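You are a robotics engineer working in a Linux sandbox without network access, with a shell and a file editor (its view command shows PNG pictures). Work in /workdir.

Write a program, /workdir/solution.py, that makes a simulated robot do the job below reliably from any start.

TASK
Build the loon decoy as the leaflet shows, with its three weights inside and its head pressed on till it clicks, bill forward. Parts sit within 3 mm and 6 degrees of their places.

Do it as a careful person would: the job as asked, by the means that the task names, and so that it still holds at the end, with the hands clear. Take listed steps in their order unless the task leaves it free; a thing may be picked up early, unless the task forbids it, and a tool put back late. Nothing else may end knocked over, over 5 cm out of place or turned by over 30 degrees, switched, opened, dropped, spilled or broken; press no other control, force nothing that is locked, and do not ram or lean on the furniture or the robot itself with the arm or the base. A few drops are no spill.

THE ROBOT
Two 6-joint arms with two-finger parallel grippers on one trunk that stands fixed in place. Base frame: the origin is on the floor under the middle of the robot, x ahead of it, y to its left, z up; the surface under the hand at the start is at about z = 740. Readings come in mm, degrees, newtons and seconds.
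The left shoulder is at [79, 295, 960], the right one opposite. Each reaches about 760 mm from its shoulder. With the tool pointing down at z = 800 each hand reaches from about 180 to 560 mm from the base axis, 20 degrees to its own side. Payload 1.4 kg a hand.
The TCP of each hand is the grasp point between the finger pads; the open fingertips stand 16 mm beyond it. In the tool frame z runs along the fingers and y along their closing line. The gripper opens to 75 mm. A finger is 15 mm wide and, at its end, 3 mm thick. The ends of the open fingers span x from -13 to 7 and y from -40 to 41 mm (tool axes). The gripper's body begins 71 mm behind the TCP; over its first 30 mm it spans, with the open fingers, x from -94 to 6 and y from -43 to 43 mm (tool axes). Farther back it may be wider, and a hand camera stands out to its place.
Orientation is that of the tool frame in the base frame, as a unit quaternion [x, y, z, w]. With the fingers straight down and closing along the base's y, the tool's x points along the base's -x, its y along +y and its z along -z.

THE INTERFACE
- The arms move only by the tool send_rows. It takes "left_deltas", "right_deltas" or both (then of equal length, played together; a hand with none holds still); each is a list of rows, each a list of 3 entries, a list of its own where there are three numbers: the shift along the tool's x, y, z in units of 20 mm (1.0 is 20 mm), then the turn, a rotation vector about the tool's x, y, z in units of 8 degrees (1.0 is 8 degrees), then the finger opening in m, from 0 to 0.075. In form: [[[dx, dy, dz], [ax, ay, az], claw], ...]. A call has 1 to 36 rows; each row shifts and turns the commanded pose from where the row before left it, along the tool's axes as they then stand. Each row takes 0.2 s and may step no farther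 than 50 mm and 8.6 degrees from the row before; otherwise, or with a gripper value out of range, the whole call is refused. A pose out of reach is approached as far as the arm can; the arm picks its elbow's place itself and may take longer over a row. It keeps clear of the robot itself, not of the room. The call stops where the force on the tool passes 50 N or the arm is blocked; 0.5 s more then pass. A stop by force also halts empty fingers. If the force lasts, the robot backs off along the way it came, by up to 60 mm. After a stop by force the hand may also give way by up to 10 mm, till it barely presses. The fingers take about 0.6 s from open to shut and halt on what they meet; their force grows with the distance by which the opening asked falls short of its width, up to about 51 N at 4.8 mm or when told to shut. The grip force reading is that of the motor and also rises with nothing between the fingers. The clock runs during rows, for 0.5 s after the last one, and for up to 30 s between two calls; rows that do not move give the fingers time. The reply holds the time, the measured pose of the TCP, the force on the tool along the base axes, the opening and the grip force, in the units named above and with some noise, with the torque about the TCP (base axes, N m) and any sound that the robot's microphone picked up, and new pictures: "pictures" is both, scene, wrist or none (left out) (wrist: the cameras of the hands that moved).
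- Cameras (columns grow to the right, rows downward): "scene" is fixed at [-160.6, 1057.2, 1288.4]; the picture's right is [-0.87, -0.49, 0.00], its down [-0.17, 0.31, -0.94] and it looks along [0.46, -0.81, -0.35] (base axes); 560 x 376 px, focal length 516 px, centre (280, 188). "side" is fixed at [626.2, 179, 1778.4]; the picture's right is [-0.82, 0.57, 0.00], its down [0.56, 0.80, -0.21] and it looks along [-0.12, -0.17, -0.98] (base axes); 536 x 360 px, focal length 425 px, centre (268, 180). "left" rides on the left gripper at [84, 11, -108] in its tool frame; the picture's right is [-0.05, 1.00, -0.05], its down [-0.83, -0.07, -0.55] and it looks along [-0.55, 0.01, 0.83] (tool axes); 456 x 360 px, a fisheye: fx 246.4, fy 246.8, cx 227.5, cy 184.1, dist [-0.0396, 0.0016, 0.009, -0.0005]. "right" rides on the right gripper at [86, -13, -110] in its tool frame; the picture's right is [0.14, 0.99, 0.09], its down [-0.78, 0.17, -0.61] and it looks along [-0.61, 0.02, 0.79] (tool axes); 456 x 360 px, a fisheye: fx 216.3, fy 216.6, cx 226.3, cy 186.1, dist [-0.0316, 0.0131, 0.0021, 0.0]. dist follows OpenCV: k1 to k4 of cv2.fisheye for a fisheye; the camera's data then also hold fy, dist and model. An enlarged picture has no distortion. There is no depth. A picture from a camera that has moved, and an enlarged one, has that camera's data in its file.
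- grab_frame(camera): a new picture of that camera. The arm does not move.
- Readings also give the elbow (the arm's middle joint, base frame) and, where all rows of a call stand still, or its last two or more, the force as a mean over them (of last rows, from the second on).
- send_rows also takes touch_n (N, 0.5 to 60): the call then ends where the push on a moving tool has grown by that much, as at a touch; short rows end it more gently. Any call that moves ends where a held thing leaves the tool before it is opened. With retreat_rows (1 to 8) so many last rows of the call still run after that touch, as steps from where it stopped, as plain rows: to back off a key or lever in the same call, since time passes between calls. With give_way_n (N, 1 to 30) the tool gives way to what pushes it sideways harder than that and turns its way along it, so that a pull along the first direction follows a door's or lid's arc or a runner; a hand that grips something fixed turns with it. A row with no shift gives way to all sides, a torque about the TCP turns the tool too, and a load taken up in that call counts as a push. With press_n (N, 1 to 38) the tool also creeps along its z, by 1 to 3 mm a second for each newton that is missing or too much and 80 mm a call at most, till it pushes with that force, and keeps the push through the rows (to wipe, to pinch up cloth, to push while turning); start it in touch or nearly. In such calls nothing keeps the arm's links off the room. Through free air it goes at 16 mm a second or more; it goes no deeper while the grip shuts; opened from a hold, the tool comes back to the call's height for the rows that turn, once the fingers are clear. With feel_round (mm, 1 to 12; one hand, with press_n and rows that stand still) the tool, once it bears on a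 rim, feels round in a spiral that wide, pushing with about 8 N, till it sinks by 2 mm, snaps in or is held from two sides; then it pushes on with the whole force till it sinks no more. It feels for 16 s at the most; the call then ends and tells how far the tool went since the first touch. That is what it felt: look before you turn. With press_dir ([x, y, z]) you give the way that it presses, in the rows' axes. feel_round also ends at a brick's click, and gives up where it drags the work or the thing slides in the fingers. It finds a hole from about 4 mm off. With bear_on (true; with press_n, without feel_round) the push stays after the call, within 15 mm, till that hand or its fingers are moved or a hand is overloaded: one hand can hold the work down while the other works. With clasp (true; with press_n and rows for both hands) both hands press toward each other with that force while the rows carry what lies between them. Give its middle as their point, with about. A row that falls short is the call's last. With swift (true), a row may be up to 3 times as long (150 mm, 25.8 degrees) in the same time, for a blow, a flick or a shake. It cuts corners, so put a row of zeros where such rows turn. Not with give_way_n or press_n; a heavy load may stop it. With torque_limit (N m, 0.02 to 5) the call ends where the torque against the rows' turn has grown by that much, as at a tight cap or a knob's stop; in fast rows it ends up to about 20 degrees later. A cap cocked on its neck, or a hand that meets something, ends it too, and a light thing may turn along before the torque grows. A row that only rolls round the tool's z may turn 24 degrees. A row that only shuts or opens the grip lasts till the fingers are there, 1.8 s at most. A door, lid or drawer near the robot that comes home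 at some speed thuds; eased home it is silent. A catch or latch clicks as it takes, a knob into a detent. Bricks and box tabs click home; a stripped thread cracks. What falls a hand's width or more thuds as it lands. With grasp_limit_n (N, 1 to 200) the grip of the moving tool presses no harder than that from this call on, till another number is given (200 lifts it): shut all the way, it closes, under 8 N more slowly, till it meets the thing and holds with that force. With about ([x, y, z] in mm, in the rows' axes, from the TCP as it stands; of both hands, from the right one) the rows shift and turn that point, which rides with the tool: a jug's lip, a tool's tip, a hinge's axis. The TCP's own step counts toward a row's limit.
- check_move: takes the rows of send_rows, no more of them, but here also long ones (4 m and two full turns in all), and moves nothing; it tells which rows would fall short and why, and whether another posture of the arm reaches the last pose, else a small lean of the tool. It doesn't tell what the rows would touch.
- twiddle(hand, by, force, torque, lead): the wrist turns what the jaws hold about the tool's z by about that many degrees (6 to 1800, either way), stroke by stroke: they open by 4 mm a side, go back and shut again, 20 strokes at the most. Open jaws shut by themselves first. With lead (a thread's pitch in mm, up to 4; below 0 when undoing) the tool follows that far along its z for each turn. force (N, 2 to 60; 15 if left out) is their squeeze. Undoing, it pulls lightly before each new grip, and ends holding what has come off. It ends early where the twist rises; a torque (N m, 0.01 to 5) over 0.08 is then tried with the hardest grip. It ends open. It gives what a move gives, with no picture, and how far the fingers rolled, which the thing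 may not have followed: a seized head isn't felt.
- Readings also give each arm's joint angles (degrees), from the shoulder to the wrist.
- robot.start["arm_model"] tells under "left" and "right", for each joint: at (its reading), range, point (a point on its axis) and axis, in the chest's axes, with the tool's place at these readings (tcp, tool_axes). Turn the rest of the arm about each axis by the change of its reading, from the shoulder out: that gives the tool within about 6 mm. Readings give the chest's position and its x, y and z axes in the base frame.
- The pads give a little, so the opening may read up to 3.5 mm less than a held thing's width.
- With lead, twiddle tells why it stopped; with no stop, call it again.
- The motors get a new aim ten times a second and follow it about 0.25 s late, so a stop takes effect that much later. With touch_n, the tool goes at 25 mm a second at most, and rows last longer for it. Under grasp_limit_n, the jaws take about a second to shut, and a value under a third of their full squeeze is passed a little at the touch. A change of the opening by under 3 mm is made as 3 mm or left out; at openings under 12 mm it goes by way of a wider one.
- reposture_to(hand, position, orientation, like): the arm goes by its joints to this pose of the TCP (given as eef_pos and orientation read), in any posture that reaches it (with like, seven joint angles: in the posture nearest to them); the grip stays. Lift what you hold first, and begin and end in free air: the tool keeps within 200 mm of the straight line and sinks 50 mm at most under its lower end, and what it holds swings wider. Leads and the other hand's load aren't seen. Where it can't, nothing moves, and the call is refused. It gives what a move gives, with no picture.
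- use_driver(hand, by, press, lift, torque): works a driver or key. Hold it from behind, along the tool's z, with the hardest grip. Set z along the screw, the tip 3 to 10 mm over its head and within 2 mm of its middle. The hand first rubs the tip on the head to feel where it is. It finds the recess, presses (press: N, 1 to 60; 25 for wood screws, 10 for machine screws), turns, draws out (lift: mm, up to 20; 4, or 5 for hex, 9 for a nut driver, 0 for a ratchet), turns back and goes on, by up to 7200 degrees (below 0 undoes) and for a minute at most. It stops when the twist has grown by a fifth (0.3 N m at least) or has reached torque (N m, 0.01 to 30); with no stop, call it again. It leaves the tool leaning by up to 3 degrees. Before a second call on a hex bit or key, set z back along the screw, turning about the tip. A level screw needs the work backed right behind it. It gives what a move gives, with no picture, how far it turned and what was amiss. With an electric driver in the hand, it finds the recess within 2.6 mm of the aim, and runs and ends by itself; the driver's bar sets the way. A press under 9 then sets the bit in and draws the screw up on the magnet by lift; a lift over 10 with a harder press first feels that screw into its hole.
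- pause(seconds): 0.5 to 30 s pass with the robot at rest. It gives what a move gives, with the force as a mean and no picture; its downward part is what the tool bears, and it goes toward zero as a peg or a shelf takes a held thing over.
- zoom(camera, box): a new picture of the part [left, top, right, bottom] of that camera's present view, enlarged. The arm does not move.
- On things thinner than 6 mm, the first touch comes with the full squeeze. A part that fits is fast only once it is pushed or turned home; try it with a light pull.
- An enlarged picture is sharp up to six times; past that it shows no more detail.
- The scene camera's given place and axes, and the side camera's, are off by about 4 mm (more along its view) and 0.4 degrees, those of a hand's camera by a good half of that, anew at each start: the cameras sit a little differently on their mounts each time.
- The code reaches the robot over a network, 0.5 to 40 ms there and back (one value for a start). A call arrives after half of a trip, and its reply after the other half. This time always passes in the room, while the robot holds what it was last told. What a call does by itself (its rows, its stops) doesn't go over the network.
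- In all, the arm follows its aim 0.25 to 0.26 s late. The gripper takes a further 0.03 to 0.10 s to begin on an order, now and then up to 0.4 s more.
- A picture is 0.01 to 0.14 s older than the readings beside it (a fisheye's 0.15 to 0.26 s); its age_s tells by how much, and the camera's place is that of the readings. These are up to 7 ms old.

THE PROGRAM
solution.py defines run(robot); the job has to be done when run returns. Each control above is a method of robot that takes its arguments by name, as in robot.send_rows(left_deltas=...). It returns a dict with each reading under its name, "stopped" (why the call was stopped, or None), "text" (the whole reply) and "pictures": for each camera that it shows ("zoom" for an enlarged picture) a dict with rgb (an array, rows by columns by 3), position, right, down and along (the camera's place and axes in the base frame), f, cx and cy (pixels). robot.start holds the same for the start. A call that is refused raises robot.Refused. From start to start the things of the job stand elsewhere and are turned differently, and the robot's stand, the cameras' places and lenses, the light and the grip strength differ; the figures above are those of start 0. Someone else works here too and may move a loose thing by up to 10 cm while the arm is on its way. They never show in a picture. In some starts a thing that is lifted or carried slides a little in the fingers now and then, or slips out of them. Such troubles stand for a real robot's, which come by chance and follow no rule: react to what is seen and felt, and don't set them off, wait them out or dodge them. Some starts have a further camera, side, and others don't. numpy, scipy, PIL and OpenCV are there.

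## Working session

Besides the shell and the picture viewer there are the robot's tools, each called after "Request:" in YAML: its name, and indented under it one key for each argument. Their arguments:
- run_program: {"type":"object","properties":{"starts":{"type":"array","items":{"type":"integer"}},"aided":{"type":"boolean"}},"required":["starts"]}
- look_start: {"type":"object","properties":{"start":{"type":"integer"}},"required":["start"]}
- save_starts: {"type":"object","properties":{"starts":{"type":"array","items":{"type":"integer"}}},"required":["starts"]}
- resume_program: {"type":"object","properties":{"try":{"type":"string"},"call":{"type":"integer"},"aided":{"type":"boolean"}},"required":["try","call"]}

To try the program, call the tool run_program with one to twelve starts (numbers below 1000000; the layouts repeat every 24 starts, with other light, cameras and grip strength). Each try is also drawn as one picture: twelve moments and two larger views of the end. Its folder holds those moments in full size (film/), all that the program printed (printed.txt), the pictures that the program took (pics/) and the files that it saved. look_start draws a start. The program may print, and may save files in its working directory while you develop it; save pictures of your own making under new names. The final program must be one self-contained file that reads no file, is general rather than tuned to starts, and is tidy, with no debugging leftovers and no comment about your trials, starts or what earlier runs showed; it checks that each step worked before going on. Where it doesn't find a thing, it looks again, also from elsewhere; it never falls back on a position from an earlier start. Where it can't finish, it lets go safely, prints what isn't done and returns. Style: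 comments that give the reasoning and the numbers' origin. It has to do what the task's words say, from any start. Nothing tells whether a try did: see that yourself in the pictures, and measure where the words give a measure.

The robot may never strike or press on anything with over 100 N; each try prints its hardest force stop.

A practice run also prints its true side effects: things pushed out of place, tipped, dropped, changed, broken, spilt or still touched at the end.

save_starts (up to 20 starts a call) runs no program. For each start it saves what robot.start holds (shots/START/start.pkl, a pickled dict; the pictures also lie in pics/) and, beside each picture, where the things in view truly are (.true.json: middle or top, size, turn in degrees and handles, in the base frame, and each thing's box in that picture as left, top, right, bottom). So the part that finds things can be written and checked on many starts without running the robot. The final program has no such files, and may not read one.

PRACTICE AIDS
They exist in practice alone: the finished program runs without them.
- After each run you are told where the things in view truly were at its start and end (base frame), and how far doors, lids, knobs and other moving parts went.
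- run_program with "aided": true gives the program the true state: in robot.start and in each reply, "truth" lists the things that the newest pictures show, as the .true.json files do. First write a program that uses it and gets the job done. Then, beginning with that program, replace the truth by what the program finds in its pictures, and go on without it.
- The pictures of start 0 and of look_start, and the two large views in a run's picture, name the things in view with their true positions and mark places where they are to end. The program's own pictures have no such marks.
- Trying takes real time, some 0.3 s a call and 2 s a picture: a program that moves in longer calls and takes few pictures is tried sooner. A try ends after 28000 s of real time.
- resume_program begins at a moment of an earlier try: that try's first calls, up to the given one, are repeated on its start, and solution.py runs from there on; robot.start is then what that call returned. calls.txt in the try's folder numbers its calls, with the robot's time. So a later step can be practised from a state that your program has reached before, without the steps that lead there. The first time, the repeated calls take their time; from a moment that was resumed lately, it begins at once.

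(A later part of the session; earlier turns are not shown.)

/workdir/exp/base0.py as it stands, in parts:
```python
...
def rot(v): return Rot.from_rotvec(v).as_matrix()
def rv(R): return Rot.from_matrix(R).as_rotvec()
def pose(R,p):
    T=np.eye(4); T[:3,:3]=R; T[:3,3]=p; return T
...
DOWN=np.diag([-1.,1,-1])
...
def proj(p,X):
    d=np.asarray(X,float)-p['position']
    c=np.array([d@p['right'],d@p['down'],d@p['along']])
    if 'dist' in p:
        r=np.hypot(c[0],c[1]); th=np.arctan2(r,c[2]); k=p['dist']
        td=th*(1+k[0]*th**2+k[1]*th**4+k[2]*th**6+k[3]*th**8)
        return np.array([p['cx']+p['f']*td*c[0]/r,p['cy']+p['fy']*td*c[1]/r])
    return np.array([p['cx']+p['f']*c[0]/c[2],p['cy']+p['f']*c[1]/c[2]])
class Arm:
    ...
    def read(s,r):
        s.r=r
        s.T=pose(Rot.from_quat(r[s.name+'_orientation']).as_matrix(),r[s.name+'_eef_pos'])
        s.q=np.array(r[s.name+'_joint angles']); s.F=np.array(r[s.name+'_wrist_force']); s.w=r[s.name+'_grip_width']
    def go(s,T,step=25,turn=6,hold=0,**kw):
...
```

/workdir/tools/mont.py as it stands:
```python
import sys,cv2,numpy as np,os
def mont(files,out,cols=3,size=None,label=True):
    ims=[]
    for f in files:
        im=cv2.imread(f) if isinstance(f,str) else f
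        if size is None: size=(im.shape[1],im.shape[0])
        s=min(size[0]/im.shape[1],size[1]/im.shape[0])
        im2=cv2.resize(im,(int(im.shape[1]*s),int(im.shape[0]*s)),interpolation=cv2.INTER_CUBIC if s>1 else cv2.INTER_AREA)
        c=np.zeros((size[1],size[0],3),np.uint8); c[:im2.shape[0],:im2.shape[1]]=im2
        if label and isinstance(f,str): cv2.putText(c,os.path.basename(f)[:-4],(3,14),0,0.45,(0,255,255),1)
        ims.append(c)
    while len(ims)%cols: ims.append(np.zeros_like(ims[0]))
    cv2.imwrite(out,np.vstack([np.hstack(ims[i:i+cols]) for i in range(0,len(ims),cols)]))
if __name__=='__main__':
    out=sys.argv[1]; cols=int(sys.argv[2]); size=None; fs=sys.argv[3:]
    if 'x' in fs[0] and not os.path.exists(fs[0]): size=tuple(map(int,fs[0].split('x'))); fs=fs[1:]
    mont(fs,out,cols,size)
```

```bash
cd /workdir; head -n -1 runs/006_start21/printed.txt | cut -c1-420 | sed 's/ w 75.0//; s/  */ /g' | awk 'NR<45 || NR>68 || NR%2==0'; ls runs/006_start21; python3 tools/mont.py v/a.png 4 $(ls runs/006_start21/pics/*zoom*.png | head -10) $(ls runs/006_start21/pics/*right*.png | sed -n '2p;8p')
```

```text
right t 0.8 cmd [ 296.4 -152.6 1003. ] err [0. 0.1 0. ] [0. 0. 0.] F [-0.5 0. 0.2] q [27.6 10. 0. 88.5 81.5 89.7 27.4] w 74.9
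time_s: 0.8
left_eef_pos: [305.4, 134.3, 965.9]
left_orientation: [0.003, 1.0, -0.004, 0.001]
left_wrist_force: [-0.1, -0.4, -0.4]
left_mean force: [0.21, 0.16, -0.05]
left_ft_torque: [-0.01, 0.0, -0.02]
left_grip_width: 74.9
left_grasp_force: 0.1
left_joint angles: [29.6, 13.2, 0.0, 93.0, 73.5, 89.6, 29.3]
left_elbow: [129.9, 260.0, 1217.0]
right_eef_pos: [296.4, -152.5, 1003.0]
right_orientation: [-0.002, 1.0, 0.002, -0.001]
right_wrist_force: [-0.5, 0.0, 0.2]
right_mean force: [-0.39, 0.23, 0.02]
right_ft_torque: [0.01, -0.01, 0.02]
right_grip_width: 74.9
right_grasp_force: 0.1
right_joint angles: [27.6, 10.0, 0.0, 88.5, 81.5, 89.7, 27.4]
right_elbow: [118.0, -269.0, 1220.1]
right joints allow a turn about the tool's z of: [90.0, -150.0]
chest position: [-0.0, 0.1, 960.1]
chest axes: [[1.0, 0.0, 0.0], [0.0, 1.0, 0.0], [0.0, 0.0, 1.0]]
dict_keys(['stopped', 'text', 'time_s', 'left_eef_pos', 'left_orientation', 'left_wrist_force', 'left_mean force', 'left_ft_torque', 'left_grip_width', 'left_grasp_force', 'left_joint angles', 'left_elbow', 'right_eef_pos', 'right_orientation', 'right_wrist_force', 'right_mean force', 'right_ft_torque', 'right_grip_width', 'right_grasp_force', 'right_joint angles', 'right_elbow', "right joints allow a turn about the 
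right t 1.5 cmd [ 296.4 -152.6 1003. ] err [0. 0.1 0. ] [0. 0. 0.] F [-0.3 0.4 0.2] q [27.6 10. 0. 88.5 81.5 89.7 27.4] w 74.9
right t 2.2 cmd [ 296.4 -152.6 1003. ] err [0. 0.1 0. ] [0. 0. 0.] F [0. 0.1 0.1] q [27.6 10. 0. 88.5 81.5 89.7 27.4] w 74.9
left t 5.1 cmd [ 280. 420. 1000.] err [-0.3 -0.2 -0.5] [ 0.31 -0.27 0.13] F [-1.2 -1. -0.4] q [-28.7 4.6 0. 95.4 79.7 90.1 1.4] w 74.9
right t 7.4 cmd [516. -73. 864.] err [-48.3 -16.8 32.2] [ 0.35 -0.64 -4.49] F [ 0.2 -0.3 0.6] q [26.2 61.2 0. 31.2 86.9 89.9 10.7] w 74.9
right t 8.1 cmd [516. -73. 864.] err [-48.4 -16.9 32.1] [ 0.35 -0.64 -4.49] F [0.7 0.1 0.7] q [26.2 61.2 0. 31.2 86.9 89.9 10.7] w 74.9
right t 9.8 cmd [516. -73. 864.] err [-48.4 -16.9 32.1] [ 0.35 -0.64 -4.49] F [-0.2 0.9 1.3] q [26.2 61.2 0. 31.2 86.9 89.9 10.7] w 74.9
taken dict_keys(['stopped', 'text', 'taken', 'truth', 'pictures']) 1.06 times; it has an f, cx and cy of its own {'position': array([ 392.7, -123. , 1006.2]), 'right': array([-0.31, 0.95, 0.03]), 'down': array([0.76, 0.23, 0.61]), 'along': array([ 0.57, 0.21, -0.79]), 'f': 226.0, 'cx': 250.5, 'cy': 333.3, 'age_s': 0.174}
right t 10.6 cmd [517. -73. 864.] err [-48.1 -16.7 30.3] [ 0.33 -0.52 -4.49] F [-5.2 -2.1 -0.8] q [26.2 62.2 0. 29.7 87.5 89.9 10.6] w 74.9
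right t 11.3 cmd [518. -73. 864.] err [-48.4 -17.2 30.4] [ 0.33 -0.52 -4.49] F [-5.4 -1.6 -0.2] q [26.1 62.4 0. 29.2 87.7 90. 10.6] w 74.9
right t 12.0 cmd [519. -73. 864.] err [-48.9 -17.4 30.3] [ 0.33 -0.52 -4.49] F [-4.2 -1.9 -0.7] q [26. 62.9 0. 28.3 88.1 90. 10.5] w 74.9
right t 12.7 cmd [520. -73. 864.] err [-49. -17.4 29. ] [ 0.21 -0.54 -4.49] F [-4.7 -1.6 -0.7] q [26. 63.2 0. 27.9 88.2 90. 10.5] w 74.9
right t 13.4 cmd [521. -73. 864.] err [-50. -17.4 29.1] [ 0.21 -0.54 -4.49] F [-4.3 -1.6 -0.7] q [26. 63.2 0. 27.9 88.2 90. 10.5] w 74.9
right t 14.2 cmd [522. -73. 864.] err [-51. -17.4 29.1] [ 0.21 -0.54 -4.49] F [-3.1 -1.4 -1.7] q [26. 63.2 0. 27.9 88.2 90. 10.5] w 74.9
right t 14.9 cmd [521. -73. 864.] err [-50. -17.4 29.1] [ 0.21 -0.54 -4.49] F [-4.6 -1.1 -0.8] q [26. 63.2 0. 27.9 88.2 90. 10.5] w 74.9
right t 15.6 cmd [520. -73. 864.] err [-51.3 -18.2 26.4] [ 0.11 0.02 -4.37] F [4.2 2.5 0.4] q [26. 62.6 0. 29.8 87.5 89.9 10.4] w 74.9
right t 16.3 cmd [519. -73. 864.] err [-51.1 -18.2 27.4] [ 0.11 0.02 -4.26] F [4.3 2. 0.2] q [26.1 62.4 0. 30.2 87.5 89.9 10.4] w 74.9
right t 17.0 cmd [518. -73. 864.] err [-51.2 -18.2 26.8] [ 0.09 0.13 -4.26] F [4.1 1.2 0.8] q [26.1 61.8 0. 31.3 86.9 89.9 10.4] w 74.9
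right t 17.8 cmd [517. -73. 864.] err [-51.4 -18.5 27.1] [ 0.11 0.02 -4.26] F [5.4 2.3 0.4] q [26.2 61.1 0. 32.8 86.2 89.9 10.4] w 74.9
right t 18.5 cmd [516. -73. 864.] err [-51.6 -18.6 27.5] [ 0.09 0.13 -4.26] F [4. 2.7 0.5] q [26.2 60.5 0. 33.8 85.8 89.9 10.4] w 74.9
right t 19.2 cmd [514. -73. 864.] err [-51.4 -17.9 27. ] [ 0.09 0.13 -4.02] F [5.5 2.2 0.1] q [26.4 59.6 0. 35.5 84.9 89.9 10.4] w 74.9
right t 20.6 cmd [516. -73. 864.] err [-50.5 -17.9 29.5] [ 0.31 -0.41 -4.24] F [-5.4 -3.4 -1.9] q [26.3 59.9 0. 34.3 85.2 89.9 10.4] w 74.9
right t 22.1 cmd [516. -71. 864.] err [-49.8 -17.7 29.1] [ 0.33 -0.52 -4.13] F [-3.9 -1.7 -0.8] q [26.4 60.7 0. 32.8 85.8 89.9 10.5] w 74.9
right t 23.5 cmd [516. -69. 864.] err [-49.6 -18.3 30.2] [ 0.33 -0.52 -4.13] F [-4.3 -3.6 -0.3] q [26.6 61.1 0. 31.8 86.4 89.9 10.6] w 74.9
right t 24.9 cmd [516. -67. 864.] err [-49.6 -18.8 29.8] [ 0.33 -0.52 -4.13] F [-5.6 -2.9 0. ] q [26.8 61.9 0. 30.3 87.2 89.9 10.8] w 74.9
right t 26.4 cmd [516. -69. 864.] err [-50.8 -17.6 27.4] [ 0.13 -0.09 -4.13] F [3.7 2.1 0.1] q [26.7 62.1 0. 30.7 87.1 89.9 10.8] w 74.9
right t 27.8 cmd [516. -71. 864.] err [-52. -17.6 27.4] [ 0.09 0.13 -4.26] F [4.6 3.2 0.2] q [26.5 61. 0. 32.8 86.3 89.9 10.8] w 74.9
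right t 29.2 cmd [516. -73. 864.] err [-52.1 -17. 26.5] [ 0.11 0.02 -4.26] F [ 4.5 2.6 -0.1] q [26.4 60.3 0. 34.3 85.4 89.9 10.7] w 74.9
right t 30.6 cmd [516. -77. 864.] err [-51.5 -17.6 27.2] [ 0.11 0.02 -4.37] F [4.2 1.1 0.9] q [25.9 59.4 0. 35.8 84.7 89.9 10.3] w 74.9
right t 32.2 cmd [516. -73. 865.] err [-49.5 -18.2 29.2] [ 0.46 -0.62 -4.24] F [-4.1 -1.7 -0.9] q [26.1 59.9 0. 34.1 85.2 89.9 10.4] w 74.9
right t 33.6 cmd [516. -73. 867.] err [-49.7 -17.9 28.9] [ 0.59 -0.71 -4.24] F [-3.8 -1.7 -0.2] q [26.2 59.9 0. 33.7 85.6 89.9 10.4] w 74.9
right t 35.0 cmd [516. -73. 869.] err [-49.8 -18.1 29.1] [ 0.59 -0.71 -4.24] F [-4.2 -1.3 -1.4] q [26.2 60. 0. 33.1 86.1 89.9 10.4] w 74.9
right t 36.5 cmd [516. -73. 869.] err [-49.5 -18.2 29.9] [ 0.59 -0.71 -4.26] F [-4.1 -2.8 -1.2] q [26.2 60.1 0. 32.6 86.4 89.9 10.4] w 74.9
right t 37.2 cmd [516. -73. 868.] err [-50.4 -18.3 30.1] [ 0.33 -0.52 -4.24] F [0. 0.7 0. ] q [26.2 60.1 0. 32.9 86.3 89.9 10.4] w 74.9
right t 37.9 cmd [516. -73. 867.] err [-50.2 -18.8 30.4] [ 0.31 -0.41 -4.37] F [-0.2 0.8 0.9] q [26.1 60.1 0. 33. 86.3 89.9 10.4] w 74.9
right t 38.6 cmd [516. -73. 866.] err [-51. -18.6 28. ] [ 0.27 -0.19 -4.26] F [2.1 0.9 0.5] q [26.2 60.1 0. 33.8 85.8 89.9 10.4] w 74.9
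right t 39.4 cmd [516. -73. 865.] err [-51.4 -18.4 27.2] [ 0.25 -0.07 -4.26] F [6.1 3.5 1. ] q [26.2 60. 0. 34.5 85.3 89.9 10.4] w 74.9
right t 40.1 cmd [516. -73. 864.] err [-51.6 -18.7 27.2] [ 0.25 -0.07 -4.26] F [-0.1 -0.3 -0.2] q [26.2 59.9 0. 35. 85. 89.9 10.4] w 74.9
right t 40.8 cmd [516. -73. 862.] err [-51.6 -18.4 26.8] [ 0.25 -0.07 -4.13] F [ 3.6 2.2 -0.1] q [26.2 59.8 0. 35.6 84.4 89.9 10.4] w 74.9
right t 41.5 cmd [516. -73. 860.] err [-51.5 -18.7 27.5] [ 0.25 -0.07 -4.26] F [5.4 1.9 0.4] q [26.2 59.6 0. 36.4 83.8 89.9 10.3] w 74.9
right t 42.2 cmd [516. -73. 864.] err [-49.9 -18.2 28.9] [ 0.57 -0.6 -4.26] F [-3.7 -0.8 -0.7] q [26.2 59.6 0. 35.1 84.6 89.9 10.4] w 74.9
right t 45.3 cmd [491.32 -95.86 874. ] err [-53.32 -15.24 26.9 ] [ 0.14 -0.29 -3.69] F [3.8 1.2 0.4] q [21.1 39.2 0. 69.8 70.7 90. 64.8] w 74.9
right t 47.7 cmd [496. -83. 874.] err [-51. -16.7 29.1] [ 0.46 -0.69 -4.59] F [2.1 0.7 0.1] q [24.6 48.1 0. 54. 77.1 89.9 29.2] w 74.9
right t 50.6 cmd [486. -65.68 874. ] err [-50.2 -15.42 26.4 ] [ 0.17 -0.3 -4.56] F [1.4 1.7 0.4] q [ 32.4 49.8 0. 51.4 78.4 90. -22.9] w 74.9
right t 53.4 cmd [469.16 -64.21 874. ] err [-51.06 -14.89 26.8 ] [ 0.22 -0.29 -4.47] F [ 3. 2.3 -0.1] q [ 37.3 38. 0. 71.9 69.7 90.1 -68.2] w 74.9
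right t 57.5 cmd [ 503.65 -100.48 870.59] err [-53.35 -17.32 26.91] [ 0.1 -0.12 -4.02] F [ 3.6 -0.1 0.9] q [19. 47.9 0. 56.9 74.1 74.9 3. ] w 74.9
right t 59.1 cmd [485.94 -51.84 870.59] err [-49.54 -19.96 28.61] [ 3.4 0.16 -3.93] F [-3.4 -2.6 -0.7] q [ 33.7 57.8 0. 37.8 87.2 101.4 18. ] w 74.9
right t 61.0 cmd [453.32 -91.25 873.08] err [-51.62 -18.45 25.12] [ 2.73 0.18 -4.68] F [2.2 2. 0.7] q [ 29.2 14.8 0. 107.8 31.9 93.6 13.7] w 74.9
right t 62.8 cmd [510.83 -70.32 869.01] err [-59.73 -25.58 29.99] [ 4.49 -5.78 -4.57] F [-1. -0.2 1.2] q [25.5 58.9 0. 35.7 88. 87. 9.7] w 74.9
right t 64.1 cmd [494.79 -76.16 874. ] err [-61.09 -24.44 22.6 ] [ 4.93 -4.84 -4.11] F [-0.1 -0.5 -0.9] q [26.2 39.5 0. 69.8 64.2 88. 10.5] w 74.9
right t 68.1 cmd [ 280. -420. 1000.] err [-96.1 -15.2 -26.7] [ 4.59 -5.03 -4.5 ] F [ 0.6 0. -1.3] q [-50.1 -10.1 0. 115.3 74.9 83.1 -15.6] w 74.9
calls.txt
film
film.png
log.pkl
pics
printed.txt
solution.py
```

View /workdir/v/a.png

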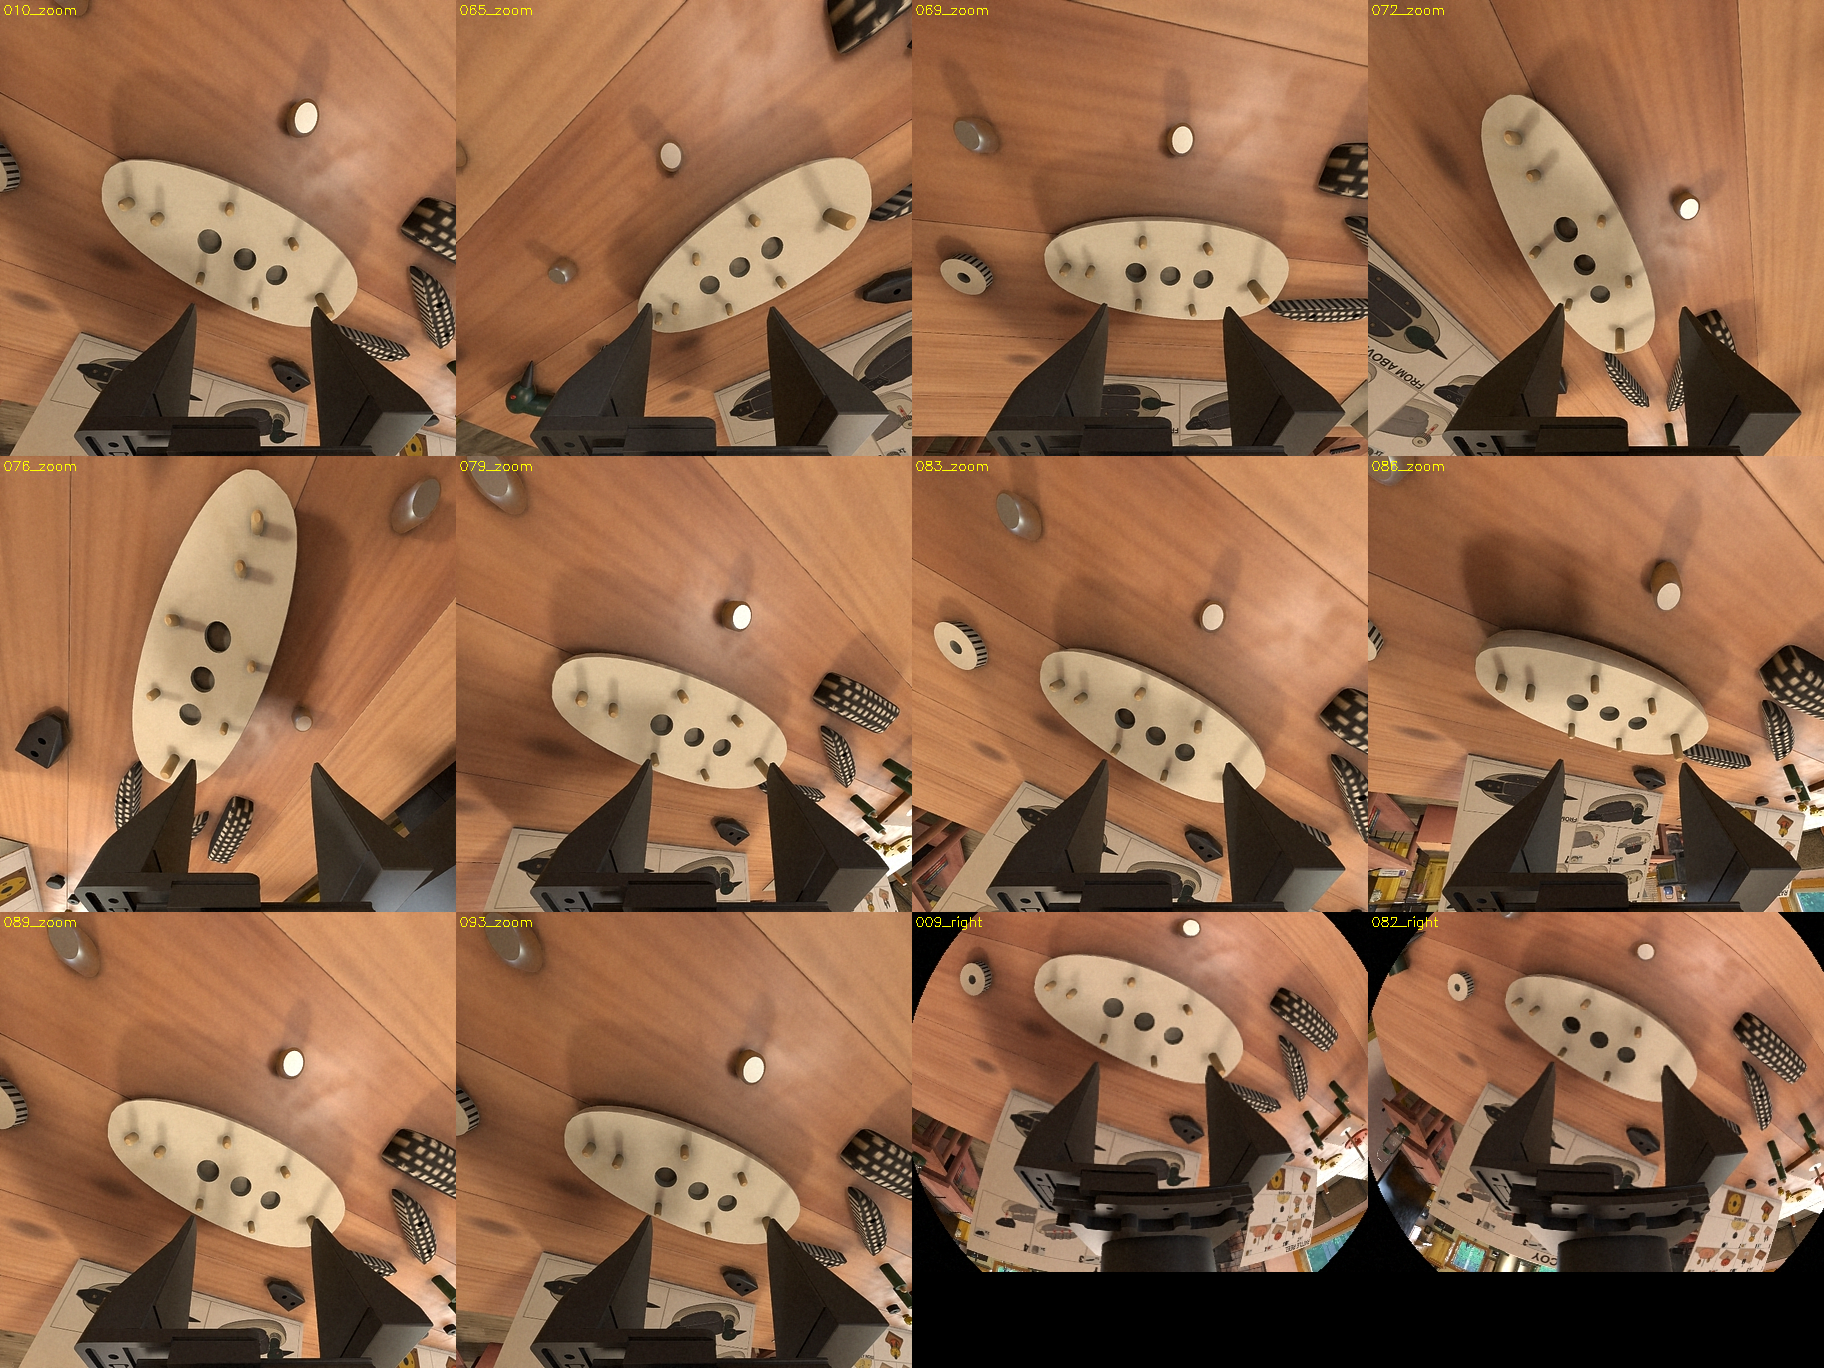

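```bash
cd /workdir; cat > exp/kin.py <<'E'
def unit(v):
    v=np.asarray(v,float); return v/np.maximum(np.linalg.norm(v,axis=-1,keepdims=True),1e-12)
def dot(a,b): return np.sum(a*b,axis=-1)
def spin(v,axis,angle):
    angle=np.asarray(angle)[...,None]
    return v*np.cos(angle)+np.cross(axis,v)*np.sin(angle)+axis*dot(axis,v)[...,None]*(1-np.cos(angle))
def angle_about(axis,a,b):
    return np.arctan2(dot(axis,np.cross(a,b)),dot(a,b)-dot(a,axis)*dot(b,axis))
class Chain:
    USED=[0,1,3,4,5,6]
    def __init__(self,start,side):
        m=start['arm_model'][side]
        C=np.array(start['chest axes']).T; o=np.array(start['chest position'])
        self.at=np.array(m['at'])[self.USED]; self.range=np.array(m['range'])[self.USED]
        self.point=np.array(m['point'])[self.USED]@C.T+o
        self.axis=unit(np.array(m['axis'])[self.USED]@C.T)
        self.home=pose(Rot.from_matrix(C@np.array(m['tool_axes']).T).as_matrix(),C@m['tcp']+o)
        p,a=self.point,self.axis
        self.wrist=p[5]+a[5]*dot(p[4]-p[5],a[5])
    def fk(self,q):
        T=np.eye(4)
        for p,a,d in zip(self.point,self.axis,np.radians(q-self.at)):
            R=rot(a*d); T=T@pose(R,p-R@p)
        return T@self.home
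    def ik(self,T):
        p,a=self.point,self.axis; n=a[1]
        D=T[...,:3,:3]@self.home[:3,:3].T
        W=T[...,:3,3]+D@(self.wrist-self.home[:3,3])-p[0]
        d0=angle_about(a[0],self.wrist-p[0],W)
        W=p[0]+spin(W,a[0],-d0)
        roll=spin(D@a[5],a[0],-d0); ref=spin(D@a[4],a[0],-d0)
        lean=dot(n,np.cross(a[4],a[5]))
        d4=(np.arcsin(np.clip(dot(n,roll),-1,1))-np.arcsin(dot(n,a[5])))*np.sign(lean)
        pitch=angle_about(n,spin(a[5],a[4],d4),roll)
        d5=angle_about(a[5],a[4],spin(spin(ref,n,-pitch),a[4],-d4))
        V=W+spin(p[3]-self.wrist,n,pitch)-p[1]
        upper,fore=p[2]-p[1],p[3]-p[2]; lu,lf=np.linalg.norm(upper),np.linalg.norm(fore)
        r=np.linalg.norm(V,axis=-1); bend=angle_about(n,upper,fore)
        d2=np.sign(bend)*np.arccos(np.clip((r*r-lu*lu-lf*lf)/(2*lu*lf),-1,1))-bend
        d1=angle_about(n,upper+spin(fore,n,d2),V)
        q=self.at+np.degrees(np.stack([d0,d1,d2,pitch-d1-d2,d4,d5],-1))
        mid=self.range.mean(1); q=(q-mid+180)%360-180+mid
        slack=np.minimum(q-self.range[:,0],self.range[:,1]-q)
        slack[...,2]=np.minimum(lu+lf-r,self.range[2,1]-q[...,2])
        return q,slack.min(-1)
E
cat exp/base0.py exp/kin.py > /tmp/t.py; cat >> /tmp/t.py <<'E'
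st=pickle.load(open('shots/21/start.pkl','rb')); L=pickle.load(open('runs/006_start21/log.pkl','rb'))
c=Chain(st,'right')
for l in L['log']:
    q=l['q'][c.USED]; T=c.fk(q); print(T[:3,3]-l['T'][:3,3],np.degrees(rv(T[:3,:3]@l['T'][:3,:3].T)),c.ik(l['T'])[0]-q,c.ik(l['T'])[1], np.abs(c.ik(T)[0]-q).max().round(3))
    p=l['zoom']; C=pose(np.array([p['right'],p['down'],p['along']]).T,p['position']); M=np.linalg.inv(l['T'])@C; print('     ',M[:3,3],np.degrees(rv(M[:3,:3])))
for s in [0,1,5,9,1000]:
    st=pickle.load(open(f'shots/{s}/start.pkl','rb'))
    for side in ['left','right']:
        c=Chain(st,side); p=st['pictures'][side]; C=pose(np.array([p['right'],p['down'],p['along']]).T,p['position']); M=np.linalg.inv(c.home)@C
        print(s,c.point[0],np.linalg.norm(np.diff(c.point,axis=0),axis=1),np.linalg.inv(c.home)[:3]@np.r_[c.wrist,1],M[:3,3],M[:3,2])
E
python3 /tmp/t.py
```

```text
[-0.12 -0.09  0.08] [ 0.08  0.07 -0.  ] [ 0.04  0.02 -0.03 -0.02  0.1   0.03] 1.1160590457262742 0.001
      [  79.65  -11.6  -111.13] [-30.71 -26.82  84.53]
[-0.06 -0.21  0.37] [-0.02  0.02 -0.  ] [ 0.02  0.02  0.06 -0.1  -0.01  0.01] 17.397237513020684 0.001
      [  79.74  -11.52 -111.14] [-30.66 -26.98  84.41]
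[ 0.1   0.05 -0.15] [-0.01  0.02 -0.  ] [-0.   -0.07  0.08 -0.04  0.   -0.  ] 10.935813117547013 0.001
      [  79.78  -11.49 -110.84] [-30.63 -26.92  84.46]
[ 0.5  -0.35  0.8 ] [ 0.05 -0.03 -0.13] [ 0.09 -0.03  0.24 -0.16  0.03 -0.04] 9.757210337992092 0.001
      [  79.79  -11.96 -111.09] [-30.75 -26.76  84.56]
[-0.02  0.18  0.04] [-0.04 -0.08 -0.02] [-0.05  0.01 -0.03  0.05 -0.08 -0.07] 18.249996438248502 0.001
      [  79.72  -11.25 -111.1 ] [-30.7  -26.84  84.54]
[0.13 0.46 0.26] [ 0.12 -0.15  0.13] [-0.04  0.11 -0.11  0.16  0.06  0.1 ] 13.736652325116523 0.003
      [  79.9   -11.73 -111.06] [-30.79 -26.9   84.4 ]
[ 0.11 -0.5   0.02] [-0.01  0.07  0.03] [ 0.06 -0.02  0.02 -0.05  0.03  0.1 ] 0.8525095697737015 0.004
      [  79.58  -12.06 -110.73] [-30.68 -26.82  84.37]
[-0.26  0.55  0.1 ] [ 0.02  0.05 -0.03] [-0.08 -0.03  0.08 -0.09 -0.01 -0.12] 56.19211649725685 0.001
      [  79.73  -11.45 -111.18] [-30.63 -26.84  84.51]
[-0.14  0.29  0.16] [ 0.02 -0.05  0.1 ] [-0.05  0.1  -0.14  0.09 -0.01  0.04] -0.09361081203940103 0.001
      [  79.67  -11.75 -110.84] [-30.67 -26.88  84.44]
[-0.15 -0.13 -0.41] [-0.08  0.07 -0.07] [-0.01 -0.06  0.   -0.04 -0.05 -0.07] 23.837001200531233 0.001
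      [  79.64  -11.31 -111.22] [-30.62 -26.9   84.49]
0 [ 59.9 300.1 919.1] [ 45.52 264.04 252.25  83.92  52.98] [ -43.96    0.03 -166.28] [  83.88   10.61 -106.13] [-0.55  0.01  0.83]
0 [  59.9 -299.9  919.1] [ 45.5  264.   252.18  83.88  53.03] [ -43.97   -0.   -166.36] [  87.21  -13.05 -111.  ] [-0.61  0.02  0.79]
1 [ 59.9 300.1 918.9] [ 45.52 264.02 252.19  83.94  53.  ] [ -43.92    0.09 -166.27] [  81.62   12.18 -105.66] [-0.62 -0.11  0.77]
1 [  59.9 -299.9  918.9] [ 45.55 263.98 252.26  83.87  52.91] [ -44.04   -0.01 -166.33] [  77.19   -9.43 -107.03] [-0.59  0.09  0.8 ]
5 [ 60.2 300.  918.9] [ 45.51 263.97 252.26  83.89  53.  ] [ -43.95   -0.02 -166.31] [  84.52    4.22 -109.16] [-0.6  -0.09  0.8 ]
5 [  60.2 -300.   918.9] [ 45.54 263.97 252.18  83.94  52.96] [ -44.05    0.02 -166.29] [  81.8    -9.82 -109.22] [-0.54  0.03  0.84]
9 [ 60.22 299.98 919.2 ] [ 45.55 263.97 252.28  83.92  52.92] [ -44.07   -0.03 -166.29] [  79.48   13.31 -104.21] [-0.58 -0.09  0.81]
9 [  59.98 -300.02  919.2 ] [ 45.5  264.   252.25  83.86  52.95] [ -44.06   -0.04 -166.23] [  82.63   -2.35 -110.29] [-0.55  0.03  0.84]
1000 [ 59.99 299.98 919.1 ] [ 45.52 264.04 252.2   83.9   52.97] [ -44.04   -0.04 -166.3 ] [  84.86    9.81 -110.23] [-0.59 -0.04  0.8 ]
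1000 [  59.81 -300.02  919.1 ] [ 45.52 264.04 252.25  83.84  52.98] [ -43.99   -0.04 -166.38] [  80.3    -9.4  -106.79] [-0.65  0.05  0.76]
```

```bash
cd /workdir; cat > exp/collect.py <<'E'
def zoomat(robot,p,cam,X,half):
    u=proj(p,X); d=np.linalg.norm(np.array(X)-p['position']); H,W=p['rgb'].shape[:2]
    h=min(max(half*p['f']/d,H/12),H/2); w=h*W/H
    u=np.clip(u,[w,h],[W-w,H-h])
    return robot.zoom(camera=cam,box=[float(u[0]-w),float(u[1]-h),float(u[0]+w),float(u[1]+h)])['pictures']['zoom']
def jgo(A,q1,hold=2):
    c=A.chain; q0=c.ik(A.cmd)[0]; n=int(np.abs(q1-q0).max()/4)+1
    rows=[];T0=A.cmd
    for i in range(1,n+1):
        T1=c.fk(q0+(q1-q0)*i/n); M=np.linalg.inv(T0)@T1; T0=T1
        k=int(max(np.linalg.norm(M[:3,3])/45,np.degrees(np.linalg.norm(rv(M[:3,:3])))/8))+1
        w=rv(M[:3,:3])
        for j in range(k): rows.append([list(map(float,rot(w*j/k).T@M[:3,3]/20/k)),list(map(float,np.degrees(w)/8/k)),A.open/1000])
    rows+=[[[0,0,0],[0,0,0],A.open/1000]]*hold
    for i in range(0,len(rows),36):
        r=A.robot.send_rows(**{A.name+'_deltas':rows[i:i+36]}); A.read(r)
        if r['stopped']: print('STOP',r['stopped'])
    A.cmd=T0; T=T0
    print(A.name,'t',r['time_s'],'cmd',T[:3,3],'err',A.T[:3,3]-T[:3,3],np.degrees(rv(A.T[:3,:3]@T[:3,:3].T)),'F',A.F,'q',A.q)
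def run(robot):
    s=robot.start; R=Arm(robot,'right'); L=Arm(robot,'left'); rng=np.random.default_rng(int(s['left_eef_pos'][0]*10))
    for A in (R,L): A.chain=Chain(s,A.name)
    park=np.array([-75,0,100,70,90,0.])
    for A in (R,L): jgo(A,park)
    out=dict(start=s,fixed=[],wrist=[],full={},grip=[])
    tr={}
    for cam in ['scene','side']:
        r=robot.grab_frame(camera=cam); out['full'][cam]=r['pictures'][cam]
        for t in r['truth']: tr[(t['name'],tuple(t['centre']))]=t
    tr=list(tr.values()); out['truth']=tr
    parts=[t for t in tr if t['name'].split()[-1] in ('hull','wing','weight','back','tail','collar','head')]
    for t in parts:
        for cam in ['scene','side']:
            out['fixed'].append((t,cam,zoomat(robot,s['pictures'][cam],cam,t['centre'],max(t['size'])*.55)))
    z0=parts[0]['foot_top_z'][0]
    for A in (R,L):
        for t in parts:
            c=np.array(t['centre'])
            if (c[1]>0)!=(A is L) and 'hull' not in t['name']: continue
            for k in range(4 if 'hull' in t['name'] else 1):
                N=3000
                Rm=Rot.from_rotvec(np.c_[rng.normal(size=(N,2))*.3,np.zeros(N)]).as_matrix()@Rot.from_euler('z',rng.uniform(-180,180,N),degrees=True).as_matrix()@DOWN
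                T=np.tile(np.eye(4),(N,1,1)); T[:,:3,:3]=Rm; T[:,:3,3]=c+Rm@np.array([0,0,-85.])
                q,sl=A.chain.ik(T); cam=T@np.array([90,0,-108,1])
                cost=np.degrees(np.arccos(-Rm[:,2,2]))+1e3*(sl<6)+1e3*(cam[:,2]<z0+130)+rng.uniform(0,15,N)+30*(np.abs(q[:,5])>60)*(c[0]>560)
                i=cost.argmin()
                if cost[i]>500: continue
                up=T[i].copy(); up[:3,3]+=T[i][:3,2]*-40; qu,su=A.chain.ik(up)
                if su>1: jgo(A,qu,0)
                jgo(A,q[i])
                full=robot.grab_frame(camera=A.name)['pictures'][A.name]
                out['wrist'].append(dict(t=t,side=A.name,T=A.T,q=A.q,full=full,zoom=zoomat(robot,full,A.name,c,max(t['size'])*.5+25)))
                if su>1: jgo(A,qu,0)
        jgo(A,np.array([30,20,90,70,90,rng.uniform(-110,110)]))
        A.open=rng.choice([0,30,75]); A.go(A.cmd,hold=5)
        for cam in ['scene','side']:
            out['grip'].append(dict(side=A.name,T=A.T,q=A.q,w=A.w,zoom=zoomat(robot,s['pictures'][cam],cam,A.T[:3]@[0,0,-70,1],110)))
        out['grip'].append(dict(side=A.name,T=A.T,q=A.q,w=A.w,zoom=robot.grab_frame(camera=A.name)['pictures'][A.name]))
        jgo(A,park)
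    pickle.dump(out,open('log.pkl','wb'))
    print('\n'*3)
E
cat exp/base0.py exp/kin.py exp/collect.py > solution.py
```

```text
(no output)
```

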